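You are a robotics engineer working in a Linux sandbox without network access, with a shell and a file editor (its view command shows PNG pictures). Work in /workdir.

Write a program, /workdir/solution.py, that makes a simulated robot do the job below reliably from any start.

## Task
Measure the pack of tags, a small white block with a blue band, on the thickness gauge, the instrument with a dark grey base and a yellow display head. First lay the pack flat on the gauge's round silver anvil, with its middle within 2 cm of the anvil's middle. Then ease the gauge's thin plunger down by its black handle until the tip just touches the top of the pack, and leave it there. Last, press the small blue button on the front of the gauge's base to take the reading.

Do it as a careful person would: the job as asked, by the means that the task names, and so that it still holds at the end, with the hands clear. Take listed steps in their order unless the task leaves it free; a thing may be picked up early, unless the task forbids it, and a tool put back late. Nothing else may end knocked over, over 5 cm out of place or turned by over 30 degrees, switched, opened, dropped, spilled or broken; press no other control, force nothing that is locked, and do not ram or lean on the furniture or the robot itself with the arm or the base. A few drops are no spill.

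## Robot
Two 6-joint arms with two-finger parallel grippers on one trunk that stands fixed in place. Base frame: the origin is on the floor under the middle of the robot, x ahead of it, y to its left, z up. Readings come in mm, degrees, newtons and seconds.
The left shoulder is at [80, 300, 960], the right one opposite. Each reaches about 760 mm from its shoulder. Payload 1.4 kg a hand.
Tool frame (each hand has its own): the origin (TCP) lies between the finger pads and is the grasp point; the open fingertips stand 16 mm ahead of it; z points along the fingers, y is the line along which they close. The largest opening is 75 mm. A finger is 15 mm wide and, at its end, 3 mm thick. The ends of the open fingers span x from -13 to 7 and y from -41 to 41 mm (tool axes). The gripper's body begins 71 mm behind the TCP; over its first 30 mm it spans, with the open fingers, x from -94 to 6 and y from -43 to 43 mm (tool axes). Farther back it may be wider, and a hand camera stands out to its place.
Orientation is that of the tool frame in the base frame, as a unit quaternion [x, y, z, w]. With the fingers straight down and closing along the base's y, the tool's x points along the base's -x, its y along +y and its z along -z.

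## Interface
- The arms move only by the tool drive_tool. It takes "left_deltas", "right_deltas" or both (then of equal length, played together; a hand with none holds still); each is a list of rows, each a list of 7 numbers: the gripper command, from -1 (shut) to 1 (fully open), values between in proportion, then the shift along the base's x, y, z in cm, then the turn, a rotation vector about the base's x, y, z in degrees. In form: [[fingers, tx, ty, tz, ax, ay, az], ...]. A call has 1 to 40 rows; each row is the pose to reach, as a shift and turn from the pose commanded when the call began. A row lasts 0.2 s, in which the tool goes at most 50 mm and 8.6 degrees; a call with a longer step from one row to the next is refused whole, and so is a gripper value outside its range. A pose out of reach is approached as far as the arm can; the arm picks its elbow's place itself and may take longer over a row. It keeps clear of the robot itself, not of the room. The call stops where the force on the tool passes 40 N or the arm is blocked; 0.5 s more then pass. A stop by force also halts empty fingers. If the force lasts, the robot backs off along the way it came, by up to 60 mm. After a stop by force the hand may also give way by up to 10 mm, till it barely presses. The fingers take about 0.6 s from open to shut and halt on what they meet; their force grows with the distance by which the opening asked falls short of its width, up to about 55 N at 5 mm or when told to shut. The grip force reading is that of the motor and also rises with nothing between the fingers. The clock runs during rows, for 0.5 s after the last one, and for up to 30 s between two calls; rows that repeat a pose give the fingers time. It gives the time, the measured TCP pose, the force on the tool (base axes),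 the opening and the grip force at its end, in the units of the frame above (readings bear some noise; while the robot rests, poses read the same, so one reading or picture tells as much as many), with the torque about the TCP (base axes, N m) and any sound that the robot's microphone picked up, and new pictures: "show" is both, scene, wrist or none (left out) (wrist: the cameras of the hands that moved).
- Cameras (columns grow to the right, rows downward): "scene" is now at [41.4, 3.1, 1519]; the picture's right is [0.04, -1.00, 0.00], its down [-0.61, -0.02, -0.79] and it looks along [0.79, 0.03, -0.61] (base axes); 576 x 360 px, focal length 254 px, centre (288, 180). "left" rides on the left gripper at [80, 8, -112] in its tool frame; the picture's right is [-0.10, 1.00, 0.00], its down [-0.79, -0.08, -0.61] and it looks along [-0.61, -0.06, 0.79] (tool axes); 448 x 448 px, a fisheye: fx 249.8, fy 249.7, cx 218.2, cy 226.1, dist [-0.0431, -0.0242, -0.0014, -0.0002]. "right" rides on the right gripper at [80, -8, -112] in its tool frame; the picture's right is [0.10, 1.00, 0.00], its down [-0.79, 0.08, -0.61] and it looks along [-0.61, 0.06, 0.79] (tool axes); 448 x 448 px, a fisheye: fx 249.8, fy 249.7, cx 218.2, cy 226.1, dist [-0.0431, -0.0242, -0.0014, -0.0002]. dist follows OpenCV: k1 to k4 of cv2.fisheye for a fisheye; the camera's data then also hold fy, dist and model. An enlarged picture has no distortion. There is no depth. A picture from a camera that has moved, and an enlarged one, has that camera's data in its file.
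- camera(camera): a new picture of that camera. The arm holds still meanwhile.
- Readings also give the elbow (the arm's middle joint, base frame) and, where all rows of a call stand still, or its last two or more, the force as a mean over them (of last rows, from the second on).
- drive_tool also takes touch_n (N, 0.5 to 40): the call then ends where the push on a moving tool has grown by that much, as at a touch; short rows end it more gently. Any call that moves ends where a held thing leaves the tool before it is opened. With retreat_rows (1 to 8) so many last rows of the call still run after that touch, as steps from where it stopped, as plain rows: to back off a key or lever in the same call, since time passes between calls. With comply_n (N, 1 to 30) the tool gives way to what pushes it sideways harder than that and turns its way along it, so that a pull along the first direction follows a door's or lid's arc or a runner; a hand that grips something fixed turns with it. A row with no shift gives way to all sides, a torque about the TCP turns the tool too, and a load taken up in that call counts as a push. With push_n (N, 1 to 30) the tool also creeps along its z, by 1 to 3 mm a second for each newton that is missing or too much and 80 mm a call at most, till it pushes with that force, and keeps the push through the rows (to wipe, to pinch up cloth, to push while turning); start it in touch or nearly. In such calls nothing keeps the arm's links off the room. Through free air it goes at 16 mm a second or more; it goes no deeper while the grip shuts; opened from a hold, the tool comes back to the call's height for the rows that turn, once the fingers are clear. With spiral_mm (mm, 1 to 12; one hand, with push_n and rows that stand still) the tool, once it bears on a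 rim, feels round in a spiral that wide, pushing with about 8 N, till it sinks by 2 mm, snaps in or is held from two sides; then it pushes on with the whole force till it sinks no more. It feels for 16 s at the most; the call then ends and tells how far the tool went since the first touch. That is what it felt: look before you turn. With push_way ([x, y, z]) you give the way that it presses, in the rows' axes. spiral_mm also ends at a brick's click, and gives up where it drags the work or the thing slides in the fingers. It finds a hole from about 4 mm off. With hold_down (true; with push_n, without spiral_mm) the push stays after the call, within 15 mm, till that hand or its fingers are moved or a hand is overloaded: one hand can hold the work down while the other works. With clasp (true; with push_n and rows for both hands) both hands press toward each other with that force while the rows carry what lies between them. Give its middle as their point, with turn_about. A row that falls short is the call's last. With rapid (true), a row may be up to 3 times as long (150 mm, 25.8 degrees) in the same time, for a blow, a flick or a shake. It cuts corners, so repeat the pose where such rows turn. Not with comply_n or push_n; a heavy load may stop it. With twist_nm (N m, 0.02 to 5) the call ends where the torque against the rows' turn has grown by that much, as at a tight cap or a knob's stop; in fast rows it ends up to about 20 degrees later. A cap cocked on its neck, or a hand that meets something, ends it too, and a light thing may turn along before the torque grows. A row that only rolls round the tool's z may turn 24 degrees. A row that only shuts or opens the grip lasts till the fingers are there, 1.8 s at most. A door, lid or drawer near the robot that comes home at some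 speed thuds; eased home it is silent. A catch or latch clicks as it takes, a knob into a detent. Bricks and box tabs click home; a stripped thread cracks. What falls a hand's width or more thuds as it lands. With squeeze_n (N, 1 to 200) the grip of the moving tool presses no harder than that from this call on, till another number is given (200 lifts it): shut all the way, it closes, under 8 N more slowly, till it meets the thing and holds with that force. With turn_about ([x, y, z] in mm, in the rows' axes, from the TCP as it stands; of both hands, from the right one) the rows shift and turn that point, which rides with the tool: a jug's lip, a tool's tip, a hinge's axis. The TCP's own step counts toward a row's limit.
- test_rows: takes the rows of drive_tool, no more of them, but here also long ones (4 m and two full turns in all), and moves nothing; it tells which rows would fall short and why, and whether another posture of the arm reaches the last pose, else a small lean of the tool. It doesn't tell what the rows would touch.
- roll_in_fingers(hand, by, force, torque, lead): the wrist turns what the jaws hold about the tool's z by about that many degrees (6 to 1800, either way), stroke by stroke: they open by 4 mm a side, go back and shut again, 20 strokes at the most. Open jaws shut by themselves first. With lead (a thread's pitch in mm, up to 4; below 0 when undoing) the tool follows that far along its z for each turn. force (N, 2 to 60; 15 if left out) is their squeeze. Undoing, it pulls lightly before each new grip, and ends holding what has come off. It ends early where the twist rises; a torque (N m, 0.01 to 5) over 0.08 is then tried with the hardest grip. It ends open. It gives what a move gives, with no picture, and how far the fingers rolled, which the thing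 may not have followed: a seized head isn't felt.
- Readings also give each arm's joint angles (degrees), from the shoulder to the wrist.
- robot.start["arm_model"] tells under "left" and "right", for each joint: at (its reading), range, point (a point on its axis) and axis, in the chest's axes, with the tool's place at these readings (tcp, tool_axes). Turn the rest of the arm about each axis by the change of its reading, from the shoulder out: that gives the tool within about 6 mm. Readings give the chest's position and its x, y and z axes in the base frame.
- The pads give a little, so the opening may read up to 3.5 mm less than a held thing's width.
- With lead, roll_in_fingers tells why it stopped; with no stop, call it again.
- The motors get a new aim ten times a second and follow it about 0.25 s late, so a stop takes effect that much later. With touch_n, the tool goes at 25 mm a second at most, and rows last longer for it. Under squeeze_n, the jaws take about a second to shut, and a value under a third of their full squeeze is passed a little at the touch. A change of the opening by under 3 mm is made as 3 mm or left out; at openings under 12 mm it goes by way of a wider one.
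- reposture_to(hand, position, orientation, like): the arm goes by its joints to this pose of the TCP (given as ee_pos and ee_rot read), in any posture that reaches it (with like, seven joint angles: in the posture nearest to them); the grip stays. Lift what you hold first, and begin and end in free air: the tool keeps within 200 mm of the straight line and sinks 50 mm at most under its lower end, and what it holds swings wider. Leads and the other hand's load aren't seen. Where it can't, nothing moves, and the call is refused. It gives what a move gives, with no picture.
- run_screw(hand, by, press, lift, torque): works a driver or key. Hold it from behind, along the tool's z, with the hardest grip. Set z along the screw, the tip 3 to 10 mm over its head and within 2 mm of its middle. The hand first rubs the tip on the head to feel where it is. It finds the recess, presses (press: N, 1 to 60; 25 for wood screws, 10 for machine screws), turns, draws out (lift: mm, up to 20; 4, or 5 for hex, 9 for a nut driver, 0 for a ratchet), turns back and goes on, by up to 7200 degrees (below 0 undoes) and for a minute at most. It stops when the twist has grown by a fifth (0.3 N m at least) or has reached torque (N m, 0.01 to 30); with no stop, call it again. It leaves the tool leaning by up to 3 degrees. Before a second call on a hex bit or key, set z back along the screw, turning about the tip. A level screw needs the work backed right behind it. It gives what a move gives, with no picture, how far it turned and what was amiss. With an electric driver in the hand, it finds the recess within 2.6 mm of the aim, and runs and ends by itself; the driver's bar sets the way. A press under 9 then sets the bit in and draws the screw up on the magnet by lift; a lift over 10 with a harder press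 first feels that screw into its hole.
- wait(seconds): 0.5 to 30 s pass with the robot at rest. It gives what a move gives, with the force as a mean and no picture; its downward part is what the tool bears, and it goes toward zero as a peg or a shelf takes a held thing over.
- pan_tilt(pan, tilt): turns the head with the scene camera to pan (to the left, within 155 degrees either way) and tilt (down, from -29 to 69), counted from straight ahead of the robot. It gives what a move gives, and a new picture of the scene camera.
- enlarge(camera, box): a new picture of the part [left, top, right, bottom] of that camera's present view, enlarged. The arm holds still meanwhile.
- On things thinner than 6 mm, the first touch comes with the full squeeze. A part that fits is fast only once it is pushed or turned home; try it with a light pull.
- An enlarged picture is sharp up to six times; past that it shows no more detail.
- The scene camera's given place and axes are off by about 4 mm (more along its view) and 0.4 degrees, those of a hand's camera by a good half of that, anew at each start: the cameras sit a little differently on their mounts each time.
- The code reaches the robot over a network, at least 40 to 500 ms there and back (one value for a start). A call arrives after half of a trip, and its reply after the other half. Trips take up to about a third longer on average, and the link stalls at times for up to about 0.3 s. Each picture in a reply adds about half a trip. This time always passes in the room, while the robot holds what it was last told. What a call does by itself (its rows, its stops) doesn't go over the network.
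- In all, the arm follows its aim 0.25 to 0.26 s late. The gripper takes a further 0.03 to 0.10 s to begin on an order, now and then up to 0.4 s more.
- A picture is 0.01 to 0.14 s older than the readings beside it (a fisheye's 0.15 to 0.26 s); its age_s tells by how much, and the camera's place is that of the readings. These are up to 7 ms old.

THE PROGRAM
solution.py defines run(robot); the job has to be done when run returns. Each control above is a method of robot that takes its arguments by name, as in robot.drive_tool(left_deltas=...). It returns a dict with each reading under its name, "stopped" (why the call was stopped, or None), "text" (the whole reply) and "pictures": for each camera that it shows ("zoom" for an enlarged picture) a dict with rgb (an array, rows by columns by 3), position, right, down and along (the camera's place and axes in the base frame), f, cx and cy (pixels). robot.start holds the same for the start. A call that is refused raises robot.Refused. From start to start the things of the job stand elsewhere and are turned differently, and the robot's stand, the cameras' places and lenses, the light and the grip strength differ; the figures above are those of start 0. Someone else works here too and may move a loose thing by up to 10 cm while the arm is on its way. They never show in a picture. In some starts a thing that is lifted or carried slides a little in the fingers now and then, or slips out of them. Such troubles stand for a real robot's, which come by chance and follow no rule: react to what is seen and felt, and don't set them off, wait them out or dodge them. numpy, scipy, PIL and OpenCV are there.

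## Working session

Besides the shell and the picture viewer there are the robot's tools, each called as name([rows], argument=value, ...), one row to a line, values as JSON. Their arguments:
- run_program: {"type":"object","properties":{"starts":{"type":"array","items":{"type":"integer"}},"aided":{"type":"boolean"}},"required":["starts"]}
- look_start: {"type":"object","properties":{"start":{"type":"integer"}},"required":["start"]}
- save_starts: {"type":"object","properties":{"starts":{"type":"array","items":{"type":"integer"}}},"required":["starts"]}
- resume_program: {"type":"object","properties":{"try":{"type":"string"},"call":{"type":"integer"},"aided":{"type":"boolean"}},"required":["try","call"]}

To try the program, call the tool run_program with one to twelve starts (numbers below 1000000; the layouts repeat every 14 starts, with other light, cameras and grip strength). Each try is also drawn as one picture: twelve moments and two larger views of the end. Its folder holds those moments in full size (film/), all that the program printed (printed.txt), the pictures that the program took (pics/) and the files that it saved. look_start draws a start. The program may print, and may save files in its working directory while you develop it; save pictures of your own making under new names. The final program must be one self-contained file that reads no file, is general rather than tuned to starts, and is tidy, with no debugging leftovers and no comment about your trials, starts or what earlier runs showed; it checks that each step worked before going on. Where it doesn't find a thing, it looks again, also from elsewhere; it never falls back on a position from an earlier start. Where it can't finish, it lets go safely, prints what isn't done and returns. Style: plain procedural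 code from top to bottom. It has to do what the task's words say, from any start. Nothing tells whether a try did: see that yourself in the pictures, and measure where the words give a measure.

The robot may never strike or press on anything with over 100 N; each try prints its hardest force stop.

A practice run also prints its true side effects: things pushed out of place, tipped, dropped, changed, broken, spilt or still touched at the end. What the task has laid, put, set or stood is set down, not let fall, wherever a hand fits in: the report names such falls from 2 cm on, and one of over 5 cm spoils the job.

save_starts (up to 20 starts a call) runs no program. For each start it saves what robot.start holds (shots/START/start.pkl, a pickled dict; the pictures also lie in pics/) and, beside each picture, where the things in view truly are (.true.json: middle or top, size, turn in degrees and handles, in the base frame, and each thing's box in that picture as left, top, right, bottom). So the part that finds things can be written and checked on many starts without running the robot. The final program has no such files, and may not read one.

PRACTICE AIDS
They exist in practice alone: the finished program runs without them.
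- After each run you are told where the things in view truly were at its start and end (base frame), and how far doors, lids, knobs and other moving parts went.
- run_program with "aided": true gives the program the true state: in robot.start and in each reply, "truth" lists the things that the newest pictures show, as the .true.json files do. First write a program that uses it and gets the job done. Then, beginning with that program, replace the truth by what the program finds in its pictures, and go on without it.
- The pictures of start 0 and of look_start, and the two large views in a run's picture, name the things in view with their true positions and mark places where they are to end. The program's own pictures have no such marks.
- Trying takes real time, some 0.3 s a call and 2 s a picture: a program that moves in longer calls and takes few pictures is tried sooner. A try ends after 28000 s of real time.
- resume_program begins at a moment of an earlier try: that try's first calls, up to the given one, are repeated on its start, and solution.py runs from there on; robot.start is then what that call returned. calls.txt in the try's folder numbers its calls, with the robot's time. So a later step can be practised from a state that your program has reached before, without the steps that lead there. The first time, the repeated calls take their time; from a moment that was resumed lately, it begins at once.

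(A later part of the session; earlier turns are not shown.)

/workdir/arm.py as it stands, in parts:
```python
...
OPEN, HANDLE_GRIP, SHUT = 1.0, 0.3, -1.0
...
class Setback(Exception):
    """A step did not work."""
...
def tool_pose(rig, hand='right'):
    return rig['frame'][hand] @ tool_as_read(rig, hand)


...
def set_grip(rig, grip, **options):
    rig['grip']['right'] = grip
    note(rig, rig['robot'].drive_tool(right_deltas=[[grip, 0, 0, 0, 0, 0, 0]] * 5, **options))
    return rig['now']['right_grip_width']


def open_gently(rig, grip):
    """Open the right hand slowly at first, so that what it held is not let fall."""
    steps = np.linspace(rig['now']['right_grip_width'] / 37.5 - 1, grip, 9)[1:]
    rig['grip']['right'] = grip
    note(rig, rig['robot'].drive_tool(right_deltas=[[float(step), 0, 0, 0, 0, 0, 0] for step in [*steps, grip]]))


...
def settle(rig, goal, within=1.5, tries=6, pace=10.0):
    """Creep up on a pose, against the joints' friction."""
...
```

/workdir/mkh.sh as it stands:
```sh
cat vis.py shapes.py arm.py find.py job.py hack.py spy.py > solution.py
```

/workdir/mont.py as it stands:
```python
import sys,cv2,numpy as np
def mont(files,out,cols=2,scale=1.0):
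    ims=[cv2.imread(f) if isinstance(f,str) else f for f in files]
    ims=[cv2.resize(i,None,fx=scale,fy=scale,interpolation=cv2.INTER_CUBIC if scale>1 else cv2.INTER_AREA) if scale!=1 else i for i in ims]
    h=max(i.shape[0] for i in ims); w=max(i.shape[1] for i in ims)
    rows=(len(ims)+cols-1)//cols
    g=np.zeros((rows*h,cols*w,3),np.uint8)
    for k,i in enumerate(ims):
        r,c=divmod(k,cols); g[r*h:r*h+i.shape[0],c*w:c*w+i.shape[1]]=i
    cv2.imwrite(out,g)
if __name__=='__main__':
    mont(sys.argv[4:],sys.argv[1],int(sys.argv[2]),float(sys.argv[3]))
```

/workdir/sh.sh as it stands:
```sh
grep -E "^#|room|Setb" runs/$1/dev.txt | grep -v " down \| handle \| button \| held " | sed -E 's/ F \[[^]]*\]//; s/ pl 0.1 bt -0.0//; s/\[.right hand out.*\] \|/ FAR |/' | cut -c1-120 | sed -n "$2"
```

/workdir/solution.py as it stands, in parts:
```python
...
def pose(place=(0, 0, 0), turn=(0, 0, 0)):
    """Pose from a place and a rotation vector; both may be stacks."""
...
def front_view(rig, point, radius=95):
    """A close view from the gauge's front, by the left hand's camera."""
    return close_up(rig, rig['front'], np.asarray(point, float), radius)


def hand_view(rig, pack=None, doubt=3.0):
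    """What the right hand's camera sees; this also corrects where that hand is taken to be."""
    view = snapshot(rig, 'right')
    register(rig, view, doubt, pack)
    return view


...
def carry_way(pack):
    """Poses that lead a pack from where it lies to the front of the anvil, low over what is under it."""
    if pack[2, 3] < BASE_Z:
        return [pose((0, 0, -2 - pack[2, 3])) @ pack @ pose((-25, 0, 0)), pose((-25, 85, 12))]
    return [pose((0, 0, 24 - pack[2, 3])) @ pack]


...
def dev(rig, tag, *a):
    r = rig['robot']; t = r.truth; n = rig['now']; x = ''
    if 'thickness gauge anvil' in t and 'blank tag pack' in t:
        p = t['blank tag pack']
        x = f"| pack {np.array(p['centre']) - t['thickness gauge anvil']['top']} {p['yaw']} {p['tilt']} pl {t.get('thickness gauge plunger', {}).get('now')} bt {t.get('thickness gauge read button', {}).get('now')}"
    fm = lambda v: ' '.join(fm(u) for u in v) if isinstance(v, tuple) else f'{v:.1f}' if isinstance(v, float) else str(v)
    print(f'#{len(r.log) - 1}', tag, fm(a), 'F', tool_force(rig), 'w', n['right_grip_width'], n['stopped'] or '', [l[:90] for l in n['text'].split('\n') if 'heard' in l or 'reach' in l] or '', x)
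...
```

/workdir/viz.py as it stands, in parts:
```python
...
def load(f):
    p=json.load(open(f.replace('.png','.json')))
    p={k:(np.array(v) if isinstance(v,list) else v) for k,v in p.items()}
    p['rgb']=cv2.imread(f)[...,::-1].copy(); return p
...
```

```bash
cd /workdir; sed -i 's|/ 37.5 - 1, grip, 9)\[1:\]|/ 37.5 - 1, grip, 7)[1:]|' arm.py; cat > hack.py <<'E'

DROPS = {-28: (-25, 118, 2), -131: (-25, 92, 10), -55: (-15, 64, 25), -73: (-8, 42, 24), -67: (-6, 25, 24)}
_put, _n = put_on_anvil, [0]
def put_on_anvil(rig, home):
    _n[0] += 1
    if _n[0] > 1: return _put(rig, home)
    y = [t for t in rig['robot'].start['truth'] if 'pack' in t['name']][0]['centre'][1]
    at = DROPS[round(y)]
    rig['held'], rig['taken from'] = inv(tool_pose(rig)) @ home, home
    way = carry_way(home)[:1] + ([pose((-25, 85, 15))] if at[1] < 80 else []) + [pose(at)]
    for pack in way: settle(rig, pack @ inv(rig['held']), within=4, tries=3, pace=12); hand_view(rig)
    for sq in (3, 1):
        set_grip(rig, SHUT, squeeze_n=sq); dev(rig, 'weak', sq)
    set_grip(rig, 0.6); front_view(rig, at); dev(rig, 'HACK')
    rig['grip']['right'] = SHUT; rig['held'] = None
    raise Setback('hack')
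E
sh mkh.sh; python3 -c "exec(open('solution.py').read())"
```

```text
(no output)
```

run_program(starts=[1,3,9,10,11], aided=true)

```text
start 1: the program ran to its end; ended at 238 s after 171 calls; force stops 0; side effects: none; picture: runs/016_start1/film.png
truly, at the start (base frame, mm): blank tag pack middle [597.0, -28.0, 875.0], turned -180.0 degrees; thickness gauge anvil top [620.0, -175.0, 950.0], turned 90.0 degrees; thickness gauge plunger middle [620.0, -166.0, 1066.0], slid to 0.1 (shut 0.0, open 50.0); thickness gauge read button middle [580.0, -83.0, 891.0], slid to -0.0 (shut 0.0, open 3.0); chip tray middle [770.0, -280.0, 864.0], turned 175.0 degrees; tool unit top drawer middle [700.0, 139.0, 728.0], slid to 0.0 (shut 0.0, open 408.0); spray bottle middle [771.0, -350.0, 995.0], turned 180.0 degrees; wafer carrier middle [790.0, -90.0, 867.0], turned 170.0 degrees
truly, at the end (base frame, mm): blank tag pack middle [613.0, -176.0, 965.0], turned 179.0 degrees; thickness gauge anvil top [620.0, -175.0, 950.0], turned 90.0 degrees; thickness gauge plunger middle [620.0, -166.0, 1046.0], slid to 20.0 (shut 0.0, open 50.0); thickness gauge read button middle [580.0, -83.0, 891.0], slid to -0.0 (shut 0.0, open 3.0); tool unit top drawer middle [700.0, 139.0, 728.0], slid to 0.0 (shut 0.0, open 408.0); wafer tweezers middle [820.0, 46.0, 864.0], turned 110.0 degrees; spray bottle middle [771.0, -350.0, 995.0], turned 180.0 degrees; chip tray middle [770.0, -280.0, 864.0], turned 175.0 degrees; wafer carrier middle [790.0, -90.0, 867.0], turned 170.0 degrees
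truly, parts that move: thickness gauge plunger slides from 0 (shut) to 50 (open) mm: 0.1 at the start, 0.1 to 20 on the way, 20 at the end; thickness gauge read button slides from 0 (shut) to 3 (open) mm: -0 at the start, -0 to 2 on the way, -0 at the end; tool unit top drawer slides from 0 (shut) to 408 (open) mm: 0 at the start, 0 to 0 on the way, 0 at the end; second spray bottle trigger turns from 0 (shut) to 20 (open) degrees: -0 at the start, -0 to -0 on the way, -0 at the end; tool unit third drawer slides from 0 (shut) to 408 (open) mm: 0 at the start, 0 to 0 on the way, 0 at the end
Setback: hack

start 3: the program ran to its end; ended at 236 s after 133 calls; force stops 0; side effects: none; picture: runs/016_start3/film.png
truly, at the start (base frame, mm): blank tag pack middle [526.0, -131.0, 875.0], turned -180.0 degrees; thickness gauge anvil top [620.0, -275.0, 950.0], turned 90.0 degrees; thickness gauge plunger middle [620.0, -266.0, 1066.0], slid to 0.1 (shut 0.0, open 50.0); thickness gauge read button middle [580.0, -183.0, 891.0], slid to -0.0 (shut 0.0, open 3.0); wafer carrier middle [790.0, -277.0, 867.0], turned 170.0 degrees; chip tray middle [770.0, -467.0, 864.0], turned 175.0 degrees; tool unit top drawer middle [700.0, 39.0, 728.0], slid to 0.0 (shut 0.0, open 408.0); spray bottle middle [771.0, -537.0, 995.0], turned 180.0 degrees
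truly, at the end (base frame, mm): blank tag pack middle [612.0, -276.0, 965.0], turned 180.0 degrees; thickness gauge anvil top [620.0, -275.0, 950.0], turned 90.0 degrees; thickness gauge plunger middle [620.0, -266.0, 1046.0], slid to 20.0 (shut 0.0, open 50.0); thickness gauge read button middle [580.0, -183.0, 891.0], slid to -0.0 (shut 0.0, open 3.0); tool unit top drawer middle [700.0, 39.0, 728.0], slid to 0.0 (shut 0.0, open 408.0); wafer carrier middle [790.0, -277.0, 867.0], turned 170.0 degrees; wafer tweezers middle [820.0, -141.0, 864.0], turned 110.0 degrees; chip tray middle [770.0, -467.0, 864.0], turned 175.0 degrees; spray bottle middle [771.0, -537.0, 995.0], turned 180.0 degrees
truly, parts that move: thickness gauge plunger slides from 0 (shut) to 50 (open) mm: 0.1 at the start, -0 to 20 on the way, 20 at the end; thickness gauge read button slides from 0 (shut) to 3 (open) mm: -0 at the start, -0 to 2.5 on the way, -0 at the end; tool unit top drawer slides from 0 (shut) to 408 (open) mm: 0 at the start, 0 to 0 on the way, 0 at the end; tool unit third drawer slides from 0 (shut) to 408 (open) mm: 0 at the start, 0 to 0 on the way, 0 at the end; second spray bottle trigger turns from 0 (shut) to 20 (open) degrees: -0 at the start, -0 to -0 on the way, -0 at the end
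Setback: hack

start 9: the program ran to its end; ended at 178 s after 137 calls; force stops 0; side effects: none; picture: runs/016_start9/film.png
truly, at the start (base frame, mm): blank tag pack middle [535.0, -55.0, 875.0], turned -180.0 degrees; thickness gauge anvil top [620.0, -225.0, 950.0], turned 90.0 degrees; thickness gauge plunger middle [620.0, -216.0, 1066.0], slid to 0.1 (shut 0.0, open 50.0); thickness gauge read button middle [580.0, -133.0, 891.0], slid to -0.0 (shut 0.0, open 3.0); tool unit top drawer middle [700.0, 89.0, 728.0], slid to 0.0 (shut 0.0, open 408.0); wafer carrier middle [790.0, -217.0, 867.0], turned 170.0 degrees; spray bottle middle [771.0, -477.0, 995.0], turned 180.0 degrees
truly, at the end (base frame, mm): blank tag pack middle [613.0, -227.0, 965.0], turned -179.0 degrees; thickness gauge anvil top [620.0, -225.0, 950.0], turned 90.0 degrees; thickness gauge plunger middle [620.0, -216.0, 1046.0], slid to 20.0 (shut 0.0, open 50.0); thickness gauge read button middle [580.0, -133.0, 891.0], slid to -0.0 (shut 0.0, open 3.0); tool unit top drawer middle [700.0, 89.0, 728.0], slid to 0.0 (shut 0.0, open 408.0); wafer carrier middle [790.0, -217.0, 867.0], turned 170.0 degrees; wafer tweezers middle [820.0, -81.0, 864.0], turned 110.0 degrees; chip tray middle [770.0, -407.0, 864.0], turned 175.0 degrees; spray bottle middle [771.0, -477.0, 995.0], turned 180.0 degrees
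truly, parts that move: thickness gauge plunger slides from 0 (shut) to 50 (open) mm: 0.1 at the start, 0 to 20 on the way, 20 at the end; thickness gauge read button slides from 0 (shut) to 3 (open) mm: -0 at the start, -0 to 2.4 on the way, -0 at the end; tool unit top drawer slides from 0 (shut) to 408 (open) mm: 0 at the start, 0 to 0 on the way, 0 at the end; tool unit third drawer slides from 0 (shut) to 408 (open) mm: 0 at the start, 0 to 0 on the way, 0 at the end; second spray bottle trigger turns from 0 (shut) to 20 (open) degrees: -0 at the start, -0 to -0 on the way, -0 at the end
Setback: hack

start 10: the program ran to its end; ended at 405 s after 240 calls; force stops 0; side effects: none; picture: runs/016_start10/film.png
truly, at the start (base frame, mm): blank tag pack middle [569.0, -73.0, 875.0], turned -180.0 degrees; thickness gauge anvil top [620.0, -225.0, 950.0], turned 90.0 degrees; thickness gauge plunger middle [620.0, -216.0, 1066.0], slid to 0.1 (shut 0.0, open 50.0); thickness gauge read button middle [580.0, -133.0, 891.0], slid to -0.0 (shut 0.0, open 3.0); wafer carrier middle [790.0, -224.0, 867.0], turned 170.0 degrees; tool unit top drawer middle [700.0, 89.0, 728.0], slid to 0.0 (shut 0.0, open 408.0); spray bottle middle [771.0, -484.0, 995.0], turned 180.0 degrees
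truly, at the end (base frame, mm): blank tag pack middle [612.0, -228.0, 965.0], turned 178.0 degrees; thickness gauge anvil top [620.0, -225.0, 950.0], turned 90.0 degrees; thickness gauge plunger middle [620.0, -216.0, 1046.0], slid to 20.0 (shut 0.0, open 50.0); thickness gauge read button middle [580.0, -133.0, 891.0], slid to -0.0 (shut 0.0, open 3.0); tool unit top drawer middle [700.0, 89.0, 728.0], slid to 0.0 (shut 0.0, open 408.0); wafer carrier middle [790.0, -224.0, 867.0], turned 170.0 degrees; chip tray middle [770.0, -414.0, 864.0], turned 175.0 degrees; spray bottle middle [771.0, -484.0, 995.0], turned 180.0 degrees; wafer tweezers middle [820.0, -88.0, 864.0], turned 110.0 degrees
truly, parts that move: thickness gauge plunger slides from 0 (shut) to 50 (open) mm: 0.1 at the start, -0 to 20 on the way, 20 at the end; thickness gauge read button slides from 0 (shut) to 3 (open) mm: -0 at the start, -0 to 1.9 on the way, -0 at the end; tool unit top drawer slides from 0 (shut) to 408 (open) mm: 0 at the start, 0 to 0 on the way, 0 at the end; tool unit third drawer slides from 0 (shut) to 408 (open) mm: 0 at the start, 0 to 0 on the way, 0 at the end; second spray bottle trigger turns from 0 (shut) to 20 (open) degrees: -0 at the start, -0 to -0 on the way, -0 at the end
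Setback: hack
 Setback: the pack is not where it was seen
 Setback: the pack is not where it was seen
 Setback: the pack is not where it was seen
 Setback: the pack is not where it was seen

start 11: the program ran to its end; ended at 230 s after 191 calls; force stops 0; side effects: tag pack doesn't lie flat; picture: runs/016_start11/film.png
truly, at the start (base frame, mm): blank tag pack middle [542.0, -67.0, 875.0], turned -180.0 degrees; thickness gauge anvil top [620.0, -225.0, 950.0], turned 90.0 degrees; thickness gauge plunger middle [620.0, -216.0, 1066.0], slid to 0.1 (shut 0.0, open 50.0); thickness gauge read button middle [580.0, -133.0, 891.0], slid to -0.0 (shut 0.0, open 3.0); tool unit top drawer middle [700.0, 89.0, 728.0], slid to 0.0 (shut 0.0, open 408.0); chip tray middle [808.0, -360.0, 864.0], turned 175.0 degrees; spray bottle middle [808.0, -430.0, 995.0], turned 180.0 degrees; wafer carrier middle [828.0, -170.0, 867.0], turned 170.0 degrees
truly, at the end (base frame, mm): blank tag pack middle [587.0, -177.0, 940.0], turned -168.0 degrees; thickness gauge anvil top [620.0, -225.0, 950.0], turned 90.0 degrees; thickness gauge plunger middle [620.0, -216.0, 1066.0], slid to 0.1 (shut 0.0, open 50.0); thickness gauge read button middle [580.0, -133.0, 891.0], slid to -0.0 (shut 0.0, open 3.0); tool unit top drawer middle [700.0, 89.0, 728.0], slid to 0.0 (shut 0.0, open 408.0); wafer tweezers middle [858.0, -34.0, 864.0], turned 110.0 degrees
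truly, parts that move: thickness gauge plunger slides from 0 (shut) to 50 (open) mm: 0.1 at the start, 0.1 to 0.1 on the way, 0.1 at the end; thickness gauge read button slides from 0 (shut) to 3 (open) mm: -0 at the start, -0 to -0 on the way, -0 at the end; tool unit top drawer slides from 0 (shut) to 408 (open) mm: 0 at the start, 0 to 0 on the way, 0 at the end; tool unit third drawer slides from 0 (shut) to 408 (open) mm: 0 at the start, 0 to 0 on the way, 0 at the end; second spray bottle trigger turns from 0 (shut) to 20 (open) degrees: -0 at the start, -0 to -0 on the way, -0 at the end
Setback: hack
 Setback: the pack is not where it was seen
 Setback: the pack is not where it was seen
 Setback: the pack is not where it was seen
 Setback: the pack is not where it was seen
 Setback: the pack is not where it was seen
 Setback: the pack is not where it was seen
 Setback: the pack is not where it was seen
 Setback: the pack is not where it was seen
 Setback: the pack is not where it was seen
 Setback: the pack is not where it was seen
 Setback: the pack is not where it was seen
 Not done: laying the pack on the anvil; easing the plunger down; pressing the button
```

```bash
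cd /workdir; for k in 1 3 9 10 11; do echo == $k; sh sh.sh 016_start$k '/weak/,/carried/p' | grep -v "room\|over\| in " | head -9; done; python3 - <<'E'
import pickle,glob,cv2,numpy as np
from mont import mont
ims=[]
for k in (1,3,9,10,11):
    L=pickle.load(open(f'runs/016_start{k}/log.pkl','rb'))
    i=[j for j,l in enumerate(L) if l[1].get('squeeze_n')==1][0]
    p=[l for l in L[i:] if l[0]=='enlarge'][0][2]['pictures']['zoom']['rgb']
    ims.append(cv2.resize(np.ascontiguousarray(p[::-1,::-1,::-1]),(448,448)))
mont(ims,'m.png',5,0.7)
E
```

```text
== 1
#76 weak 3 w 54.0   | pack [-28. 120.   7.] -179.0 1
#77 weak 1 w 54.0   | pack [-28. 119.   6.] -179.0 0
#79 HACK  w 60.0   | pack [-28. 119.   6.] -179.0 0
Setback: hack
#80 opened  w 74.9   | pack [-28. 119.   6.] -179.0 0
#86 state False 0.7 w 74.9   | pack [-28. 119.   6.] -179.0 0
#102 shut [-0.6  0.5  1.8] 0.2 w 53.8   | pack [-28. 166. -75.] 175.0 180
#104 carried [0.9 1.8 4.9] 1.0 w 53.8   | pack [-54. 165. -10.] 175.0 179
== 3
#36 weak 3 w 54.4   | pack [-31.  95.  -3.] 179.0 35
#37 weak 1 w 54.4   | pack [-31.  95.  -3.] 179.0 35
#39 HACK  w 60.1   | pack [-31.  95.  -3.] 179.0 35
Setback: hack
#40 opened  w 74.9   | pack [-31.  95.  -3.] 179.0 35
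#45 state False 0.4 w 74.9   | pack [-31.  95.  -3.] 179.0 35
#62 shut [0.2 0.3 2.2] 0.3 w 53.6   | pack [-68. 212. -75.] 173.0 180
#64 carried [1.4 0.1 1.4] 0.5 w 53.6   | pack [-91. 214.  -3.] 173.0 179
== 9
#41 weak 3 w 54.0   | pack [-23.  63.   1.] -180.0 44
#42 weak 1 w 54.0   | pack [-22.  63.   1.] 180.0 44
#44 HACK  w 60.1   | pack [-23.  63. -25.] 180.0 0
Setback: hack
#45 opened  w 73.1   | pack [-23.  63. -25.] 180.0 0
#50 state False 0.3 w 73.1   | pack [-23.  63. -25.] 180.0 0
#67 shut [ 0.   0.2 -0.2] 0.2 w 53.6   | pack [-23.  63. -25.] 180.0 0
#69 carried [-2.2 -0.3 -2.4] 0.4 w 53.6   | pack [-18.  61.  25.] 180.0 0
== 10
#38 weak 3 w 54.0   | pack [-8. 46. 19.] 180.0 8
#39 weak 1 w 54.0   | pack [-7. 46. 19.] -180.0 9
#41 HACK  w 60.0   | pack [ -8.  67. -13.] -168.0 90
Setback: hack
#42 opened  w 73.0   | pack [ -8.  67. -13.] -168.0 90
#47 state False 0.3 w 73.0   | pack [ -8.  67. -13.] -168.0 90
Setback: the pack is not where it was seen
#56 opened  w 73.0   | pack [ -8.  67. -13.] -168.0 90
#61 state False 0.3 w 73.0   | pack [ -8.  67. -13.] -168.0 90
== 11
#41 weak 3 w 53.8   | pack [-8. 24. 21.] -180.0 11
#42 weak 1 w 53.8   | pack [-8. 24. 23.] 180.0 12
#44 HACK  w 60.1   | pack [-33.  48. -10.] -168.0 49
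Setback: hack
#45 opened  w 72.9   | pack [-33.  48. -10.] -168.0 49
#50 state False 0.2 w 72.9   | pack [-33.  48. -10.] -168.0 49
Setback: the pack is not where it was seen
#58 opened  w 72.9   | pack [-33.  48. -10.] -168.0 49
#63 state False 0.2 w 72.9   | pack [-33.  48. -10.] -168.0 49
```

View /workdir/m.png

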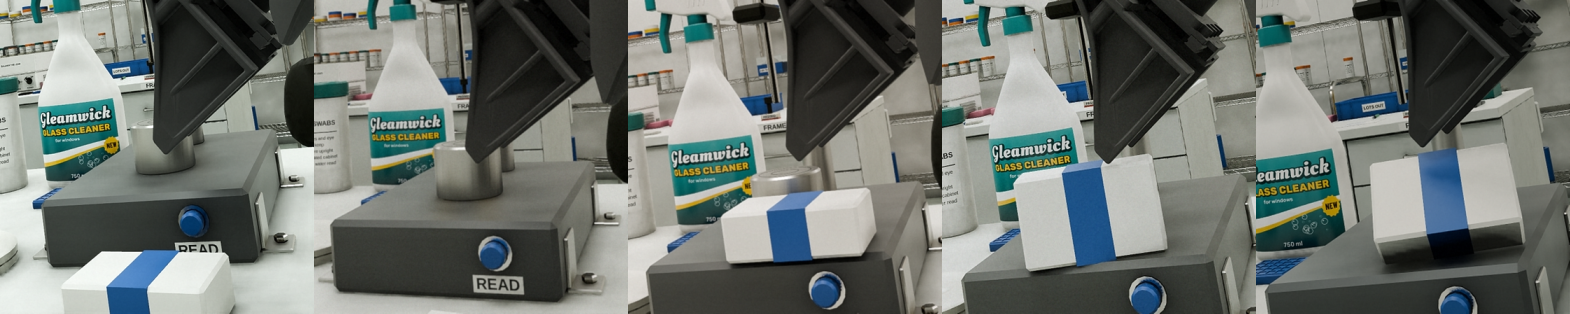

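```bash
cd /workdir && wc -l vis.py shapes.py arm.py find.py job.py && cat mk.sh mkh.sh sh.sh && cat vis.py shapes.py
```

```text
  261 vis.py
   63 shapes.py
  177 arm.py
  143 find.py
  346 job.py
  990 total
cat vis.py shapes.py arm.py find.py job.py spy.py > solution.py
cat vis.py shapes.py arm.py find.py job.py hack.py spy.py > solution.py
grep -E "^#|room|Setb" runs/$1/dev.txt | grep -v " down \| handle \| button \| held " | sed -E 's/ F \[[^]]*\]//; s/ pl 0.1 bt -0.0//; s/\[.right hand out.*\] \|/ FAR |/' | cut -c1-120 | sed -n "$2"
import itertools

import cv2
import numpy as np
from numpy.linalg import inv, norm
from scipy.ndimage import map_coordinates
from scipy.spatial import ConvexHull
from scipy.spatial.transform import Rotation


# ---------------------------------------------------------------- poses (4 x 4, mm and degrees)

def pose(place=(0, 0, 0), turn=(0, 0, 0)):
    """Pose from a place and a rotation vector; both may be stacks."""
    place, turn = np.broadcast_arrays(np.asarray(place, float), np.asarray(turn, float))
    out = np.zeros(place.shape[:-1] + (4, 4))
    out[..., :3, :3] = Rotation.from_rotvec(turn.copy(), degrees=True).as_matrix()
    out[..., :3, 3] = place
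    out[..., 3, 3] = 1
    return out


def turn_of(frame):
    return Rotation.from_matrix(frame[:3, :3]).as_rotvec(degrees=True)


def heading_of(direction):
    return np.degrees(np.arctan2(direction[1], direction[0]))


def carry(frame, points):
    """Points moved by a pose, or by each of a stack of poses."""
    moved = np.asarray(points, float) @ np.swapaxes(frame[..., :3, :3], -1, -2)
    return moved + (frame[:, None, :3, 3] if frame.ndim == 3 else frame[:3, 3])


def nudged(frame, axes, step):
    """A pose shifted by step[:3] and turned by step[3:], both in the given axes."""
    step = np.asarray(step, float)
    return axes @ pose(step[..., :3], step[..., 3:]) @ inv(axes) @ frame


def grid(*ranges):
    return np.array(list(itertools.product(*[np.atleast_1d(r) for r in ranges])), float)


# ---------------------------------------------------------------- shapes

def block(x, y, z, bevel=0.0):
    """Corners of a box with bevelled edges."""
    low, high = np.array([x, y, z], float).T
    signs = grid(*[(-1, 1)] * 3)
    half = (high - low) / 2
    return np.vstack([(low + high) / 2 + signs * (half - bevel + bevel * e) for e in np.eye(3)])


def drum(x, y, z, radius, bevel=0.0):
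    """Corners of a cylinder with bevelled rims; its axis is the one given as a range."""
    axis = [np.size(v) for v in (x, y, z)].index(2)
    start, end = (x, y, z)[axis]
    middle = np.array([np.mean(v) for v in (x, y, z)], float)
    angles = np.linspace(0, 2 * np.pi, 24, endpoint=False)
    ring = np.insert(np.c_[np.cos(angles), np.sin(angles)], axis, 0, axis=1)
    rings = []
    for level, inset in ((start, bevel), (start + bevel, 0), (end - bevel, 0), (end, bevel)):
        middle[axis] = level
        rings.append(middle + ring * (radius - inset))
    return np.vstack(rings)


def solid(corners, tone=None, bare_axis=None):
    """A convex part. tone tells how it stands out (None: it only hides other things);
    faces square to bare_axis do not show that tone."""
    hull = ConvexHull(corners)
    planes = hull.equations
    edges = [(*np.delete(hull.simplices[i], k), i, j)
             for i, others in enumerate(hull.neighbors) for k, j in enumerate(others)
             if j > i and planes[i, :3] @ planes[j, :3] < 0.99999]
    painted = np.ones(len(planes), bool) if bare_axis is None else abs(planes[:, bare_axis]) < 0.9
    return dict(corners=np.asarray(corners, float), planes=planes, edges=np.array(edges), painted=painted,
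                bounds=np.unique(planes.round(5), axis=0), tone=tone)


def moved(parts, frame):
    """The same parts at another pose."""
    return [dict(part, corners=carry(frame, part['corners']), planes=part['planes'] @ inv(frame),
                 bounds=part['bounds'] @ inv(frame)) for part in parts]


def clearance(parts, others):
    """The widest gap that a face leaves between the two nearest parts; below 0 where they overlap."""
    def gap(a, b):
        return (b['corners'] @ a['bounds'][:, :3].T + a['bounds'][:, 3]).min(axis=0).max()
    return min(max(gap(a, b), gap(b, a)) for a in parts for b in others)


# ---------------------------------------------------------------- fitting shapes to pictures

DARK, BLUE, YELLOW, PLAIN = range(4)


def make_view(picture):
    """A picture with its camera's pose and one white-balanced map for each tone."""
    rgb = picture['rgb'].astype(np.float32)
    light = rgb.min(axis=2)
    rgb /= np.median(rgb[light >= np.percentile(light, 70)], axis=0) + 1
    red, green, blue = np.moveaxis(cv2.GaussianBlur(rgb, (0, 0), 0.7), 2, 0)
    grey = (red + green + blue) / 3
    camera = pose(picture['position'])
    axes = np.column_stack([picture['right'], picture['down'], picture['along']])
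    camera[:3, :3] = Rotation.from_matrix(axes).as_matrix()
    return dict(picture, camera=camera, hiders=[],
                maps=np.stack([-grey, blue - red, (red + green) / 2 - blue, 2.5 * grey]))


def project(view, points):
    """Pixel coordinates (column, row) of points."""
    x, y, z = np.moveaxis(carry(inv(view['camera']), points), -1, 0)
    if 'dist' in view:
        radius = np.hypot(x, y) + 1e-9
        angle = np.minimum(np.arctan2(radius, z), 1.3)
        scale = angle * np.polyval(np.r_[view['dist'][::-1], 1], angle ** 2) / radius
    else:
        scale = 1 / np.maximum(z, 1)
    return np.stack([view['cx'] - 0.5 + view['f'] * scale * x, view['cy'] - 0.5 + view['f'] * scale * y], axis=-1)


def ray(view, pixel):
    """The direction in which a pixel looks."""
    flat = (pixel + 0.5 - [view['cx'], view['cy']]) / view['f']
    radius = norm(flat) + 1e-9
    angle = np.arctan(radius)
    if 'dist' in view:
        angles = np.linspace(0, 1.3, 60)
        angle = np.interp(radius, angles * np.polyval(np.r_[view['dist'][::-1], 1], angles ** 2), angles)
    return view['camera'][:3, :3] @ np.r_[flat / radius * np.sin(angle), np.cos(angle)]


def patches(view, tone):
    """Direction and apparent size (radians) of the largest patches of a colour, strong or pale."""
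    out = []
    for level in (0.22, 0.1):
        mask = cv2.morphologyEx((view['maps'][tone] > level).astype(np.uint8), cv2.MORPH_OPEN, np.ones((2, 2), np.uint8))
        _, _, stats, middles = cv2.connectedComponentsWithStats(mask)
        for i in 1 + np.argsort(-stats[1:, cv2.CC_STAT_AREA])[:15]:
            direction, size = ray(view, middles[i]), np.sqrt(stats[i, cv2.CC_STAT_AREA]) / view['f']
            if all(norm(direction - other) > 0.15 * size or size > 1.5 * known for other, known in out):
                out.append((direction, size))
    return out


def in_picture(view, pixels, margin=4):
    height, width = view['maps'].shape[1:]
    inside = ((pixels >= margin) & (pixels < np.array([width, height]) - 1 - margin)).all(axis=-1)
    if 'dist' in view:
        inside &= norm(pixels - [view['cx'], view['cy']], axis=-1) < 0.9 * view['f']
    return inside


def hidden(eye, points, parts):
    """Which points lie behind one of the parts."""
    rays = points - eye
    last = 1 - 1.5 / norm(rays, axis=1)
    behind = np.zeros(len(points), bool)
    for part in parts:
        slope = rays @ part['bounds'][:, :3].T + 1e-12
        crossing = -(part['bounds'] @ np.r_[eye, 1]) / slope
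        enter = np.where(slope < 0, crossing, 0).max(axis=1)
        leave = np.where(slope > 0, crossing, np.inf).min(axis=1)
        behind |= np.maximum(enter, 0) < np.minimum(leave, last)
    return behind


def outline(view, parts, frame, spacing=5.0):
    """Visible points on the parts' outlines: place in the parts' frame, inward direction
    in the picture, tone and the part's number."""
    eye = carry(inv(frame), view['camera'][:3, 3])
    hiders = moved(view['hiders'], inv(frame))
    rows = [np.zeros((0, 11))]
    for number, part in enumerate(parts):
        if part['tone'] is None:
            continue
        shown = (part['planes'] @ np.r_[eye, 1] > 0) & part['painted']
        a, b, i, j = part['edges'][shown[part['edges'][:, 2]] != shown[part['edges'][:, 3]]].T
        if not len(a):
            continue
        start, along = part['corners'][a], part['corners'][b] - part['corners'][a]
        face, other = part['planes'][np.where(shown[i], i, j), :3], part['planes'][np.where(shown[i], j, i), :3]
        inward = face * np.sum(face * other, axis=1, keepdims=True) - other
        ends = [project(view, carry(frame, p)) for p in (start, start + along)]
        total = np.r_[0, np.cumsum(np.minimum(norm(ends[1] - ends[0], axis=1), 600) + 1e-6)]
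        stations = np.arange(spacing / 2, total[-1], spacing)
        k = np.searchsorted(total, stations) - 1
        frac = ((stations - total[k]) / np.diff(total)[k])
        points = start[k] + along[k] * frac[:, None]
        free = ~hidden(eye, points, [p for p in parts if p is not part] + hiders)
        rows.append(np.c_[points, along[k], inward[k], np.tile([part['tone'], number], (len(k), 1))][free])
    rows = np.vstack(rows)
    points = rows[:, :3]
    pixels, ahead, inside = [project(view, carry(frame, points + 1e-3 * d)) for d in (0, rows[:, 3:6], rows[:, 6:9])]
    normals = (ahead - pixels) @ [[0, 1], [-1, 0]]
    normals *= np.sign(np.sum(normals * (inside - pixels), axis=1, keepdims=True)) / (norm(normals, axis=1, keepdims=True) + 1e-12)
    keep = in_picture(view, pixels)
    return points[keep], normals[keep], rows[keep, 9].astype(int), rows[keep, 10].astype(int)


def coarse_scores(view, parts, frame, candidates, blur):
    """How well the outline, as it looks at frame, follows the picture's edges at each candidate pose."""
    if blur not in view.setdefault('slopes', {}):
        soft = [cv2.GaussianBlur(m, (0, 0), blur) for m in view['maps']]
        slopes = np.stack([np.stack(np.gradient(m)[::-1], axis=-1) for m in soft]) * blur
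        view['slopes'][blur] = slopes / np.sqrt(np.sum(slopes ** 2, axis=-1, keepdims=True) + 0.03 ** 2)
    points, normals, tones, _ = outline(view, parts, frame, spacing=2.5 * blur)
    pixels = project(view, carry(candidates, points))
    inside = in_picture(view, pixels)
    column, row = np.moveaxis(np.rint(pixels * inside[..., None]).astype(int), -1, 0)
    match = np.sum(view['slopes'][blur][tones, row, column] * normals, axis=-1)
    match = np.where(tones == PLAIN, 0.5 * match ** 4, np.maximum(match, 0) ** 4)
    return np.sum(match * inside, axis=1) / max(len(points), 10)


def find_edges(view, pixels, normals, tones, reach):
    """Offset along each normal to the likeliest edge nearby, and that edge's strength (0 to 1)."""
    offsets = np.arange(-int(2 * reach) - 2, int(2 * reach) + 3)
    sideways = normals @ [[0, 1], [-1, 0]]
    spots = (pixels[:, None, None] + normals[:, None, None] * offsets[None, :, None, None]
             + sideways[:, None, None] * np.array([-1.5, 0, 1.5])[None, None, :, None])
    layer = np.broadcast_to(tones[:, None, None], spots.shape[:-1])
    profile = map_coordinates(view['maps'], [layer, spots[..., 1], spots[..., 0]], order=1, mode='nearest').mean(axis=2)
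    slope = np.gradient(profile, axis=1)
    slope = np.where(tones[:, None] == PLAIN, abs(slope), np.maximum(slope, 0))
    before, here, after = slope[:, :-2], slope[:, 1:-1], slope[:, 2:]
    place = offsets[1:-1] + np.clip((after - before) / np.maximum(4 * here - 2 * before - 2 * after, 1e-6), -0.5, 0.5)
    strength = here ** 2 / (here ** 2 + 0.035 ** 2) * ((here >= before) & (here > after))
    best = np.argmax(strength * np.sqrt(here) * np.exp(-0.5 * (place / reach) ** 2), axis=1)
    index = np.arange(len(pixels))
    return place[index, best], strength[index, best]


def refine(views, parts, frame, prior, axes, slack, reaches=(6, 4, 3, 2, 1.5, 1.5)):
    """Pull a pose onto the edges in the views. It may leave prior by about slack (mm and degrees
    in the given axes). Returns the pose and, for each part, the outline's points found and expected."""
    weight = 1 / np.asarray(slack, float) ** 2
    for reach in reaches:
        normal, gradient = np.diag(weight), np.zeros(6)
        found, expected = np.zeros(len(parts)), np.zeros(len(parts))
        away = inv(axes) @ frame @ inv(prior) @ axes
        gradient -= weight * np.r_[away[:3, 3], turn_of(away)]
        for view in views:
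            points, normals, tones, numbers = outline(view, parts, frame)
            pixels = project(view, carry(frame, points))
            offset, strength = find_edges(view, pixels, normals, tones, reach)
            shifted = project(view, carry(nudged(frame, axes, 0.01 * np.eye(6)), points))
            jacobian = np.sum((shifted - pixels) * normals, axis=-1).T / 0.01
            trust = strength * np.where(tones == PLAIN, 0.4, 1) / (1 + (offset / (0.6 * reach)) ** 2) / reach
            normal = normal + jacobian.T @ (jacobian * trust[:, None])
            gradient += jacobian.T @ (trust * offset)
            found += np.bincount(numbers, np.minimum(2 * strength, 1) * (abs(offset) < 1.2), len(parts))
            expected += np.bincount(numbers, minlength=len(parts))
        frame = nudged(frame, axes, np.linalg.solve(normal, gradient))
    return frame, found, expected


# ---------------------------------------------------------------- the things

# The gauge's frame has its origin on the anvil's top, y toward the gauge's front and z up.
BENCH_Z, BASE_Z, TIP_Z, HANDLE_Z = -90.0, -40.0, 50.0, 116.0
BUTTON = np.array([-40.0, 96.0, -59.0])
HEAD = np.array([0.0, -27.0, 205.0])
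GAUGE = [solid(block((-80, 80), (-154.5, 84.7), (BENCH_Z - 1, BASE_Z), 3.5), DARK),
         solid(block((-41.7, 41.7), (-40, -14.5), (176, 235), 7), YELLOW),
         solid(block((-18, 18), (-115.5, -19.3), (140, 170), 2.5), DARK),
         solid(block((-40, 40), (-16, -13), (193, 227)), DARK),
         solid(drum(BUTTON[0], (90, BUTTON[1]), BUTTON[2], 7.5, 0.5), BLUE),
         solid(drum(0, 0, (BASE_Z, -2), 26), PLAIN, bare_axis=2),
         solid(drum(0, -105.3, (BASE_Z - 2, 210), 13, 1.5), PLAIN),
         solid(block((-83, -79), (36, 64), (BENCH_Z, -56)), PLAIN),
         solid(block((-83, -79), (-135, -107), (BENCH_Z, -56)), PLAIN)]
PLUNGER = [solid(block((-12, 12), (-10, 34.4), (HANDLE_Z - 5.8, HANDLE_Z + 5.8), 3), DARK),
           solid(drum(0, -5.3, (TIP_Z, 179), 2.8), PLAIN)]

# The pack's frame has its origin in the pack's middle and x along its length.
PACK_HALF = np.array([43.0, 27.0, 15.0])
PACK = [solid(block((-11.8, 11.8), (-27.2, 27.2), (-15.2, 15.2)), BLUE, bare_axis=0),
        solid(block(*np.c_[-PACK_HALF, PACK_HALF], 2.2), PLAIN)]
FLAT, ON_SIDE, ON_END = (0, 0, 0), (90, 0, 0), (0, 90, 0)

# The ends of the open fingers, in the tool's frame.
FINGER_ENDS = [solid([(x, side * (37.5 + y), z) for x, y, z in
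                      [(7, -0.3, 14), (-4, -0.3, 14), (7, 1.9, 14), (-4, 1.9, 14),
                       (-19, 0, -2), (-31, 0, -22), (7, 0, -22), (7, 9.6, -22)]], DARK) for side in (-1, 1)]


def hand_shape(opening):
    """A gripper without its camera, a little oversize."""
    tip = [(8, 16, 3), (-6, 16, 3), (8, -13, 8), (-49, -13, 8)]
    root = tip[2:] + [(8, -50, 24), (8, -64, 26), (-96, -64, 26), (-96, -45, 15)]
    return ([solid([(x, side * (opening / 2 + y), z) for x, z, thick in piece for y in (-0.5, thick)])
             for piece in (tip, root) for side in (-1, 1)]
            + [solid(block((-96, 8), (-46, 46), (-100, -64))), solid(drum(-44, 0, (-220, -90), 34))])


OPEN_HAND = hand_shape(75) + [solid(block((8, 95), (-28, 20), (-150, -100)))]

# The right arm is stretched when this point of the tool's frame is ARM_LENGTH away from the shoulder.
WRIST, SHOULDER, ARM_LENGTH = (-77, 0, -230), (80, -300, 965), 546


def aimed(point, heading, tilt, touch=(0, 0, 0)):
    """Tool pose with the tool's point touch at point, the fingers leaning by tilt from straight down toward heading."""
    return pose(point, (0, 0, heading)) @ pose(turn=(0, 180 - tilt, 0)) @ pose(-np.asarray(touch, float))


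# The hand's camera hangs under the leaning hand and the fingers' backs rise above it. Only a grip near
# the pack's end, at this lean, clears both the bench and the plunger's handle.
GRASP = aimed((-36, 0, 5), 0, 53)
STAND_OFFS = [(-55, 0, 75), (-15, 0, 42)]
REST_X = -6.0
TOUCH_DROP = TIP_Z - 2 * PACK_HALF[2]
FINGERTIP = (7, 0, 16)
CLEAR_SPOTS = {BENCH_Z: (-80, 175), BASE_Z: (-45, 64), 0: (REST_X, 0)}
CORNER = aimed((-140, 130, 50), -10, 52)
LEFT_POST = aimed((-160, 520, 70), -68, 58, (80, 8, -112))
LOOKOUTS = [aimed((-220, -20, 70), 0, 50), aimed((-200, 170, 70), -15, 45)]
```

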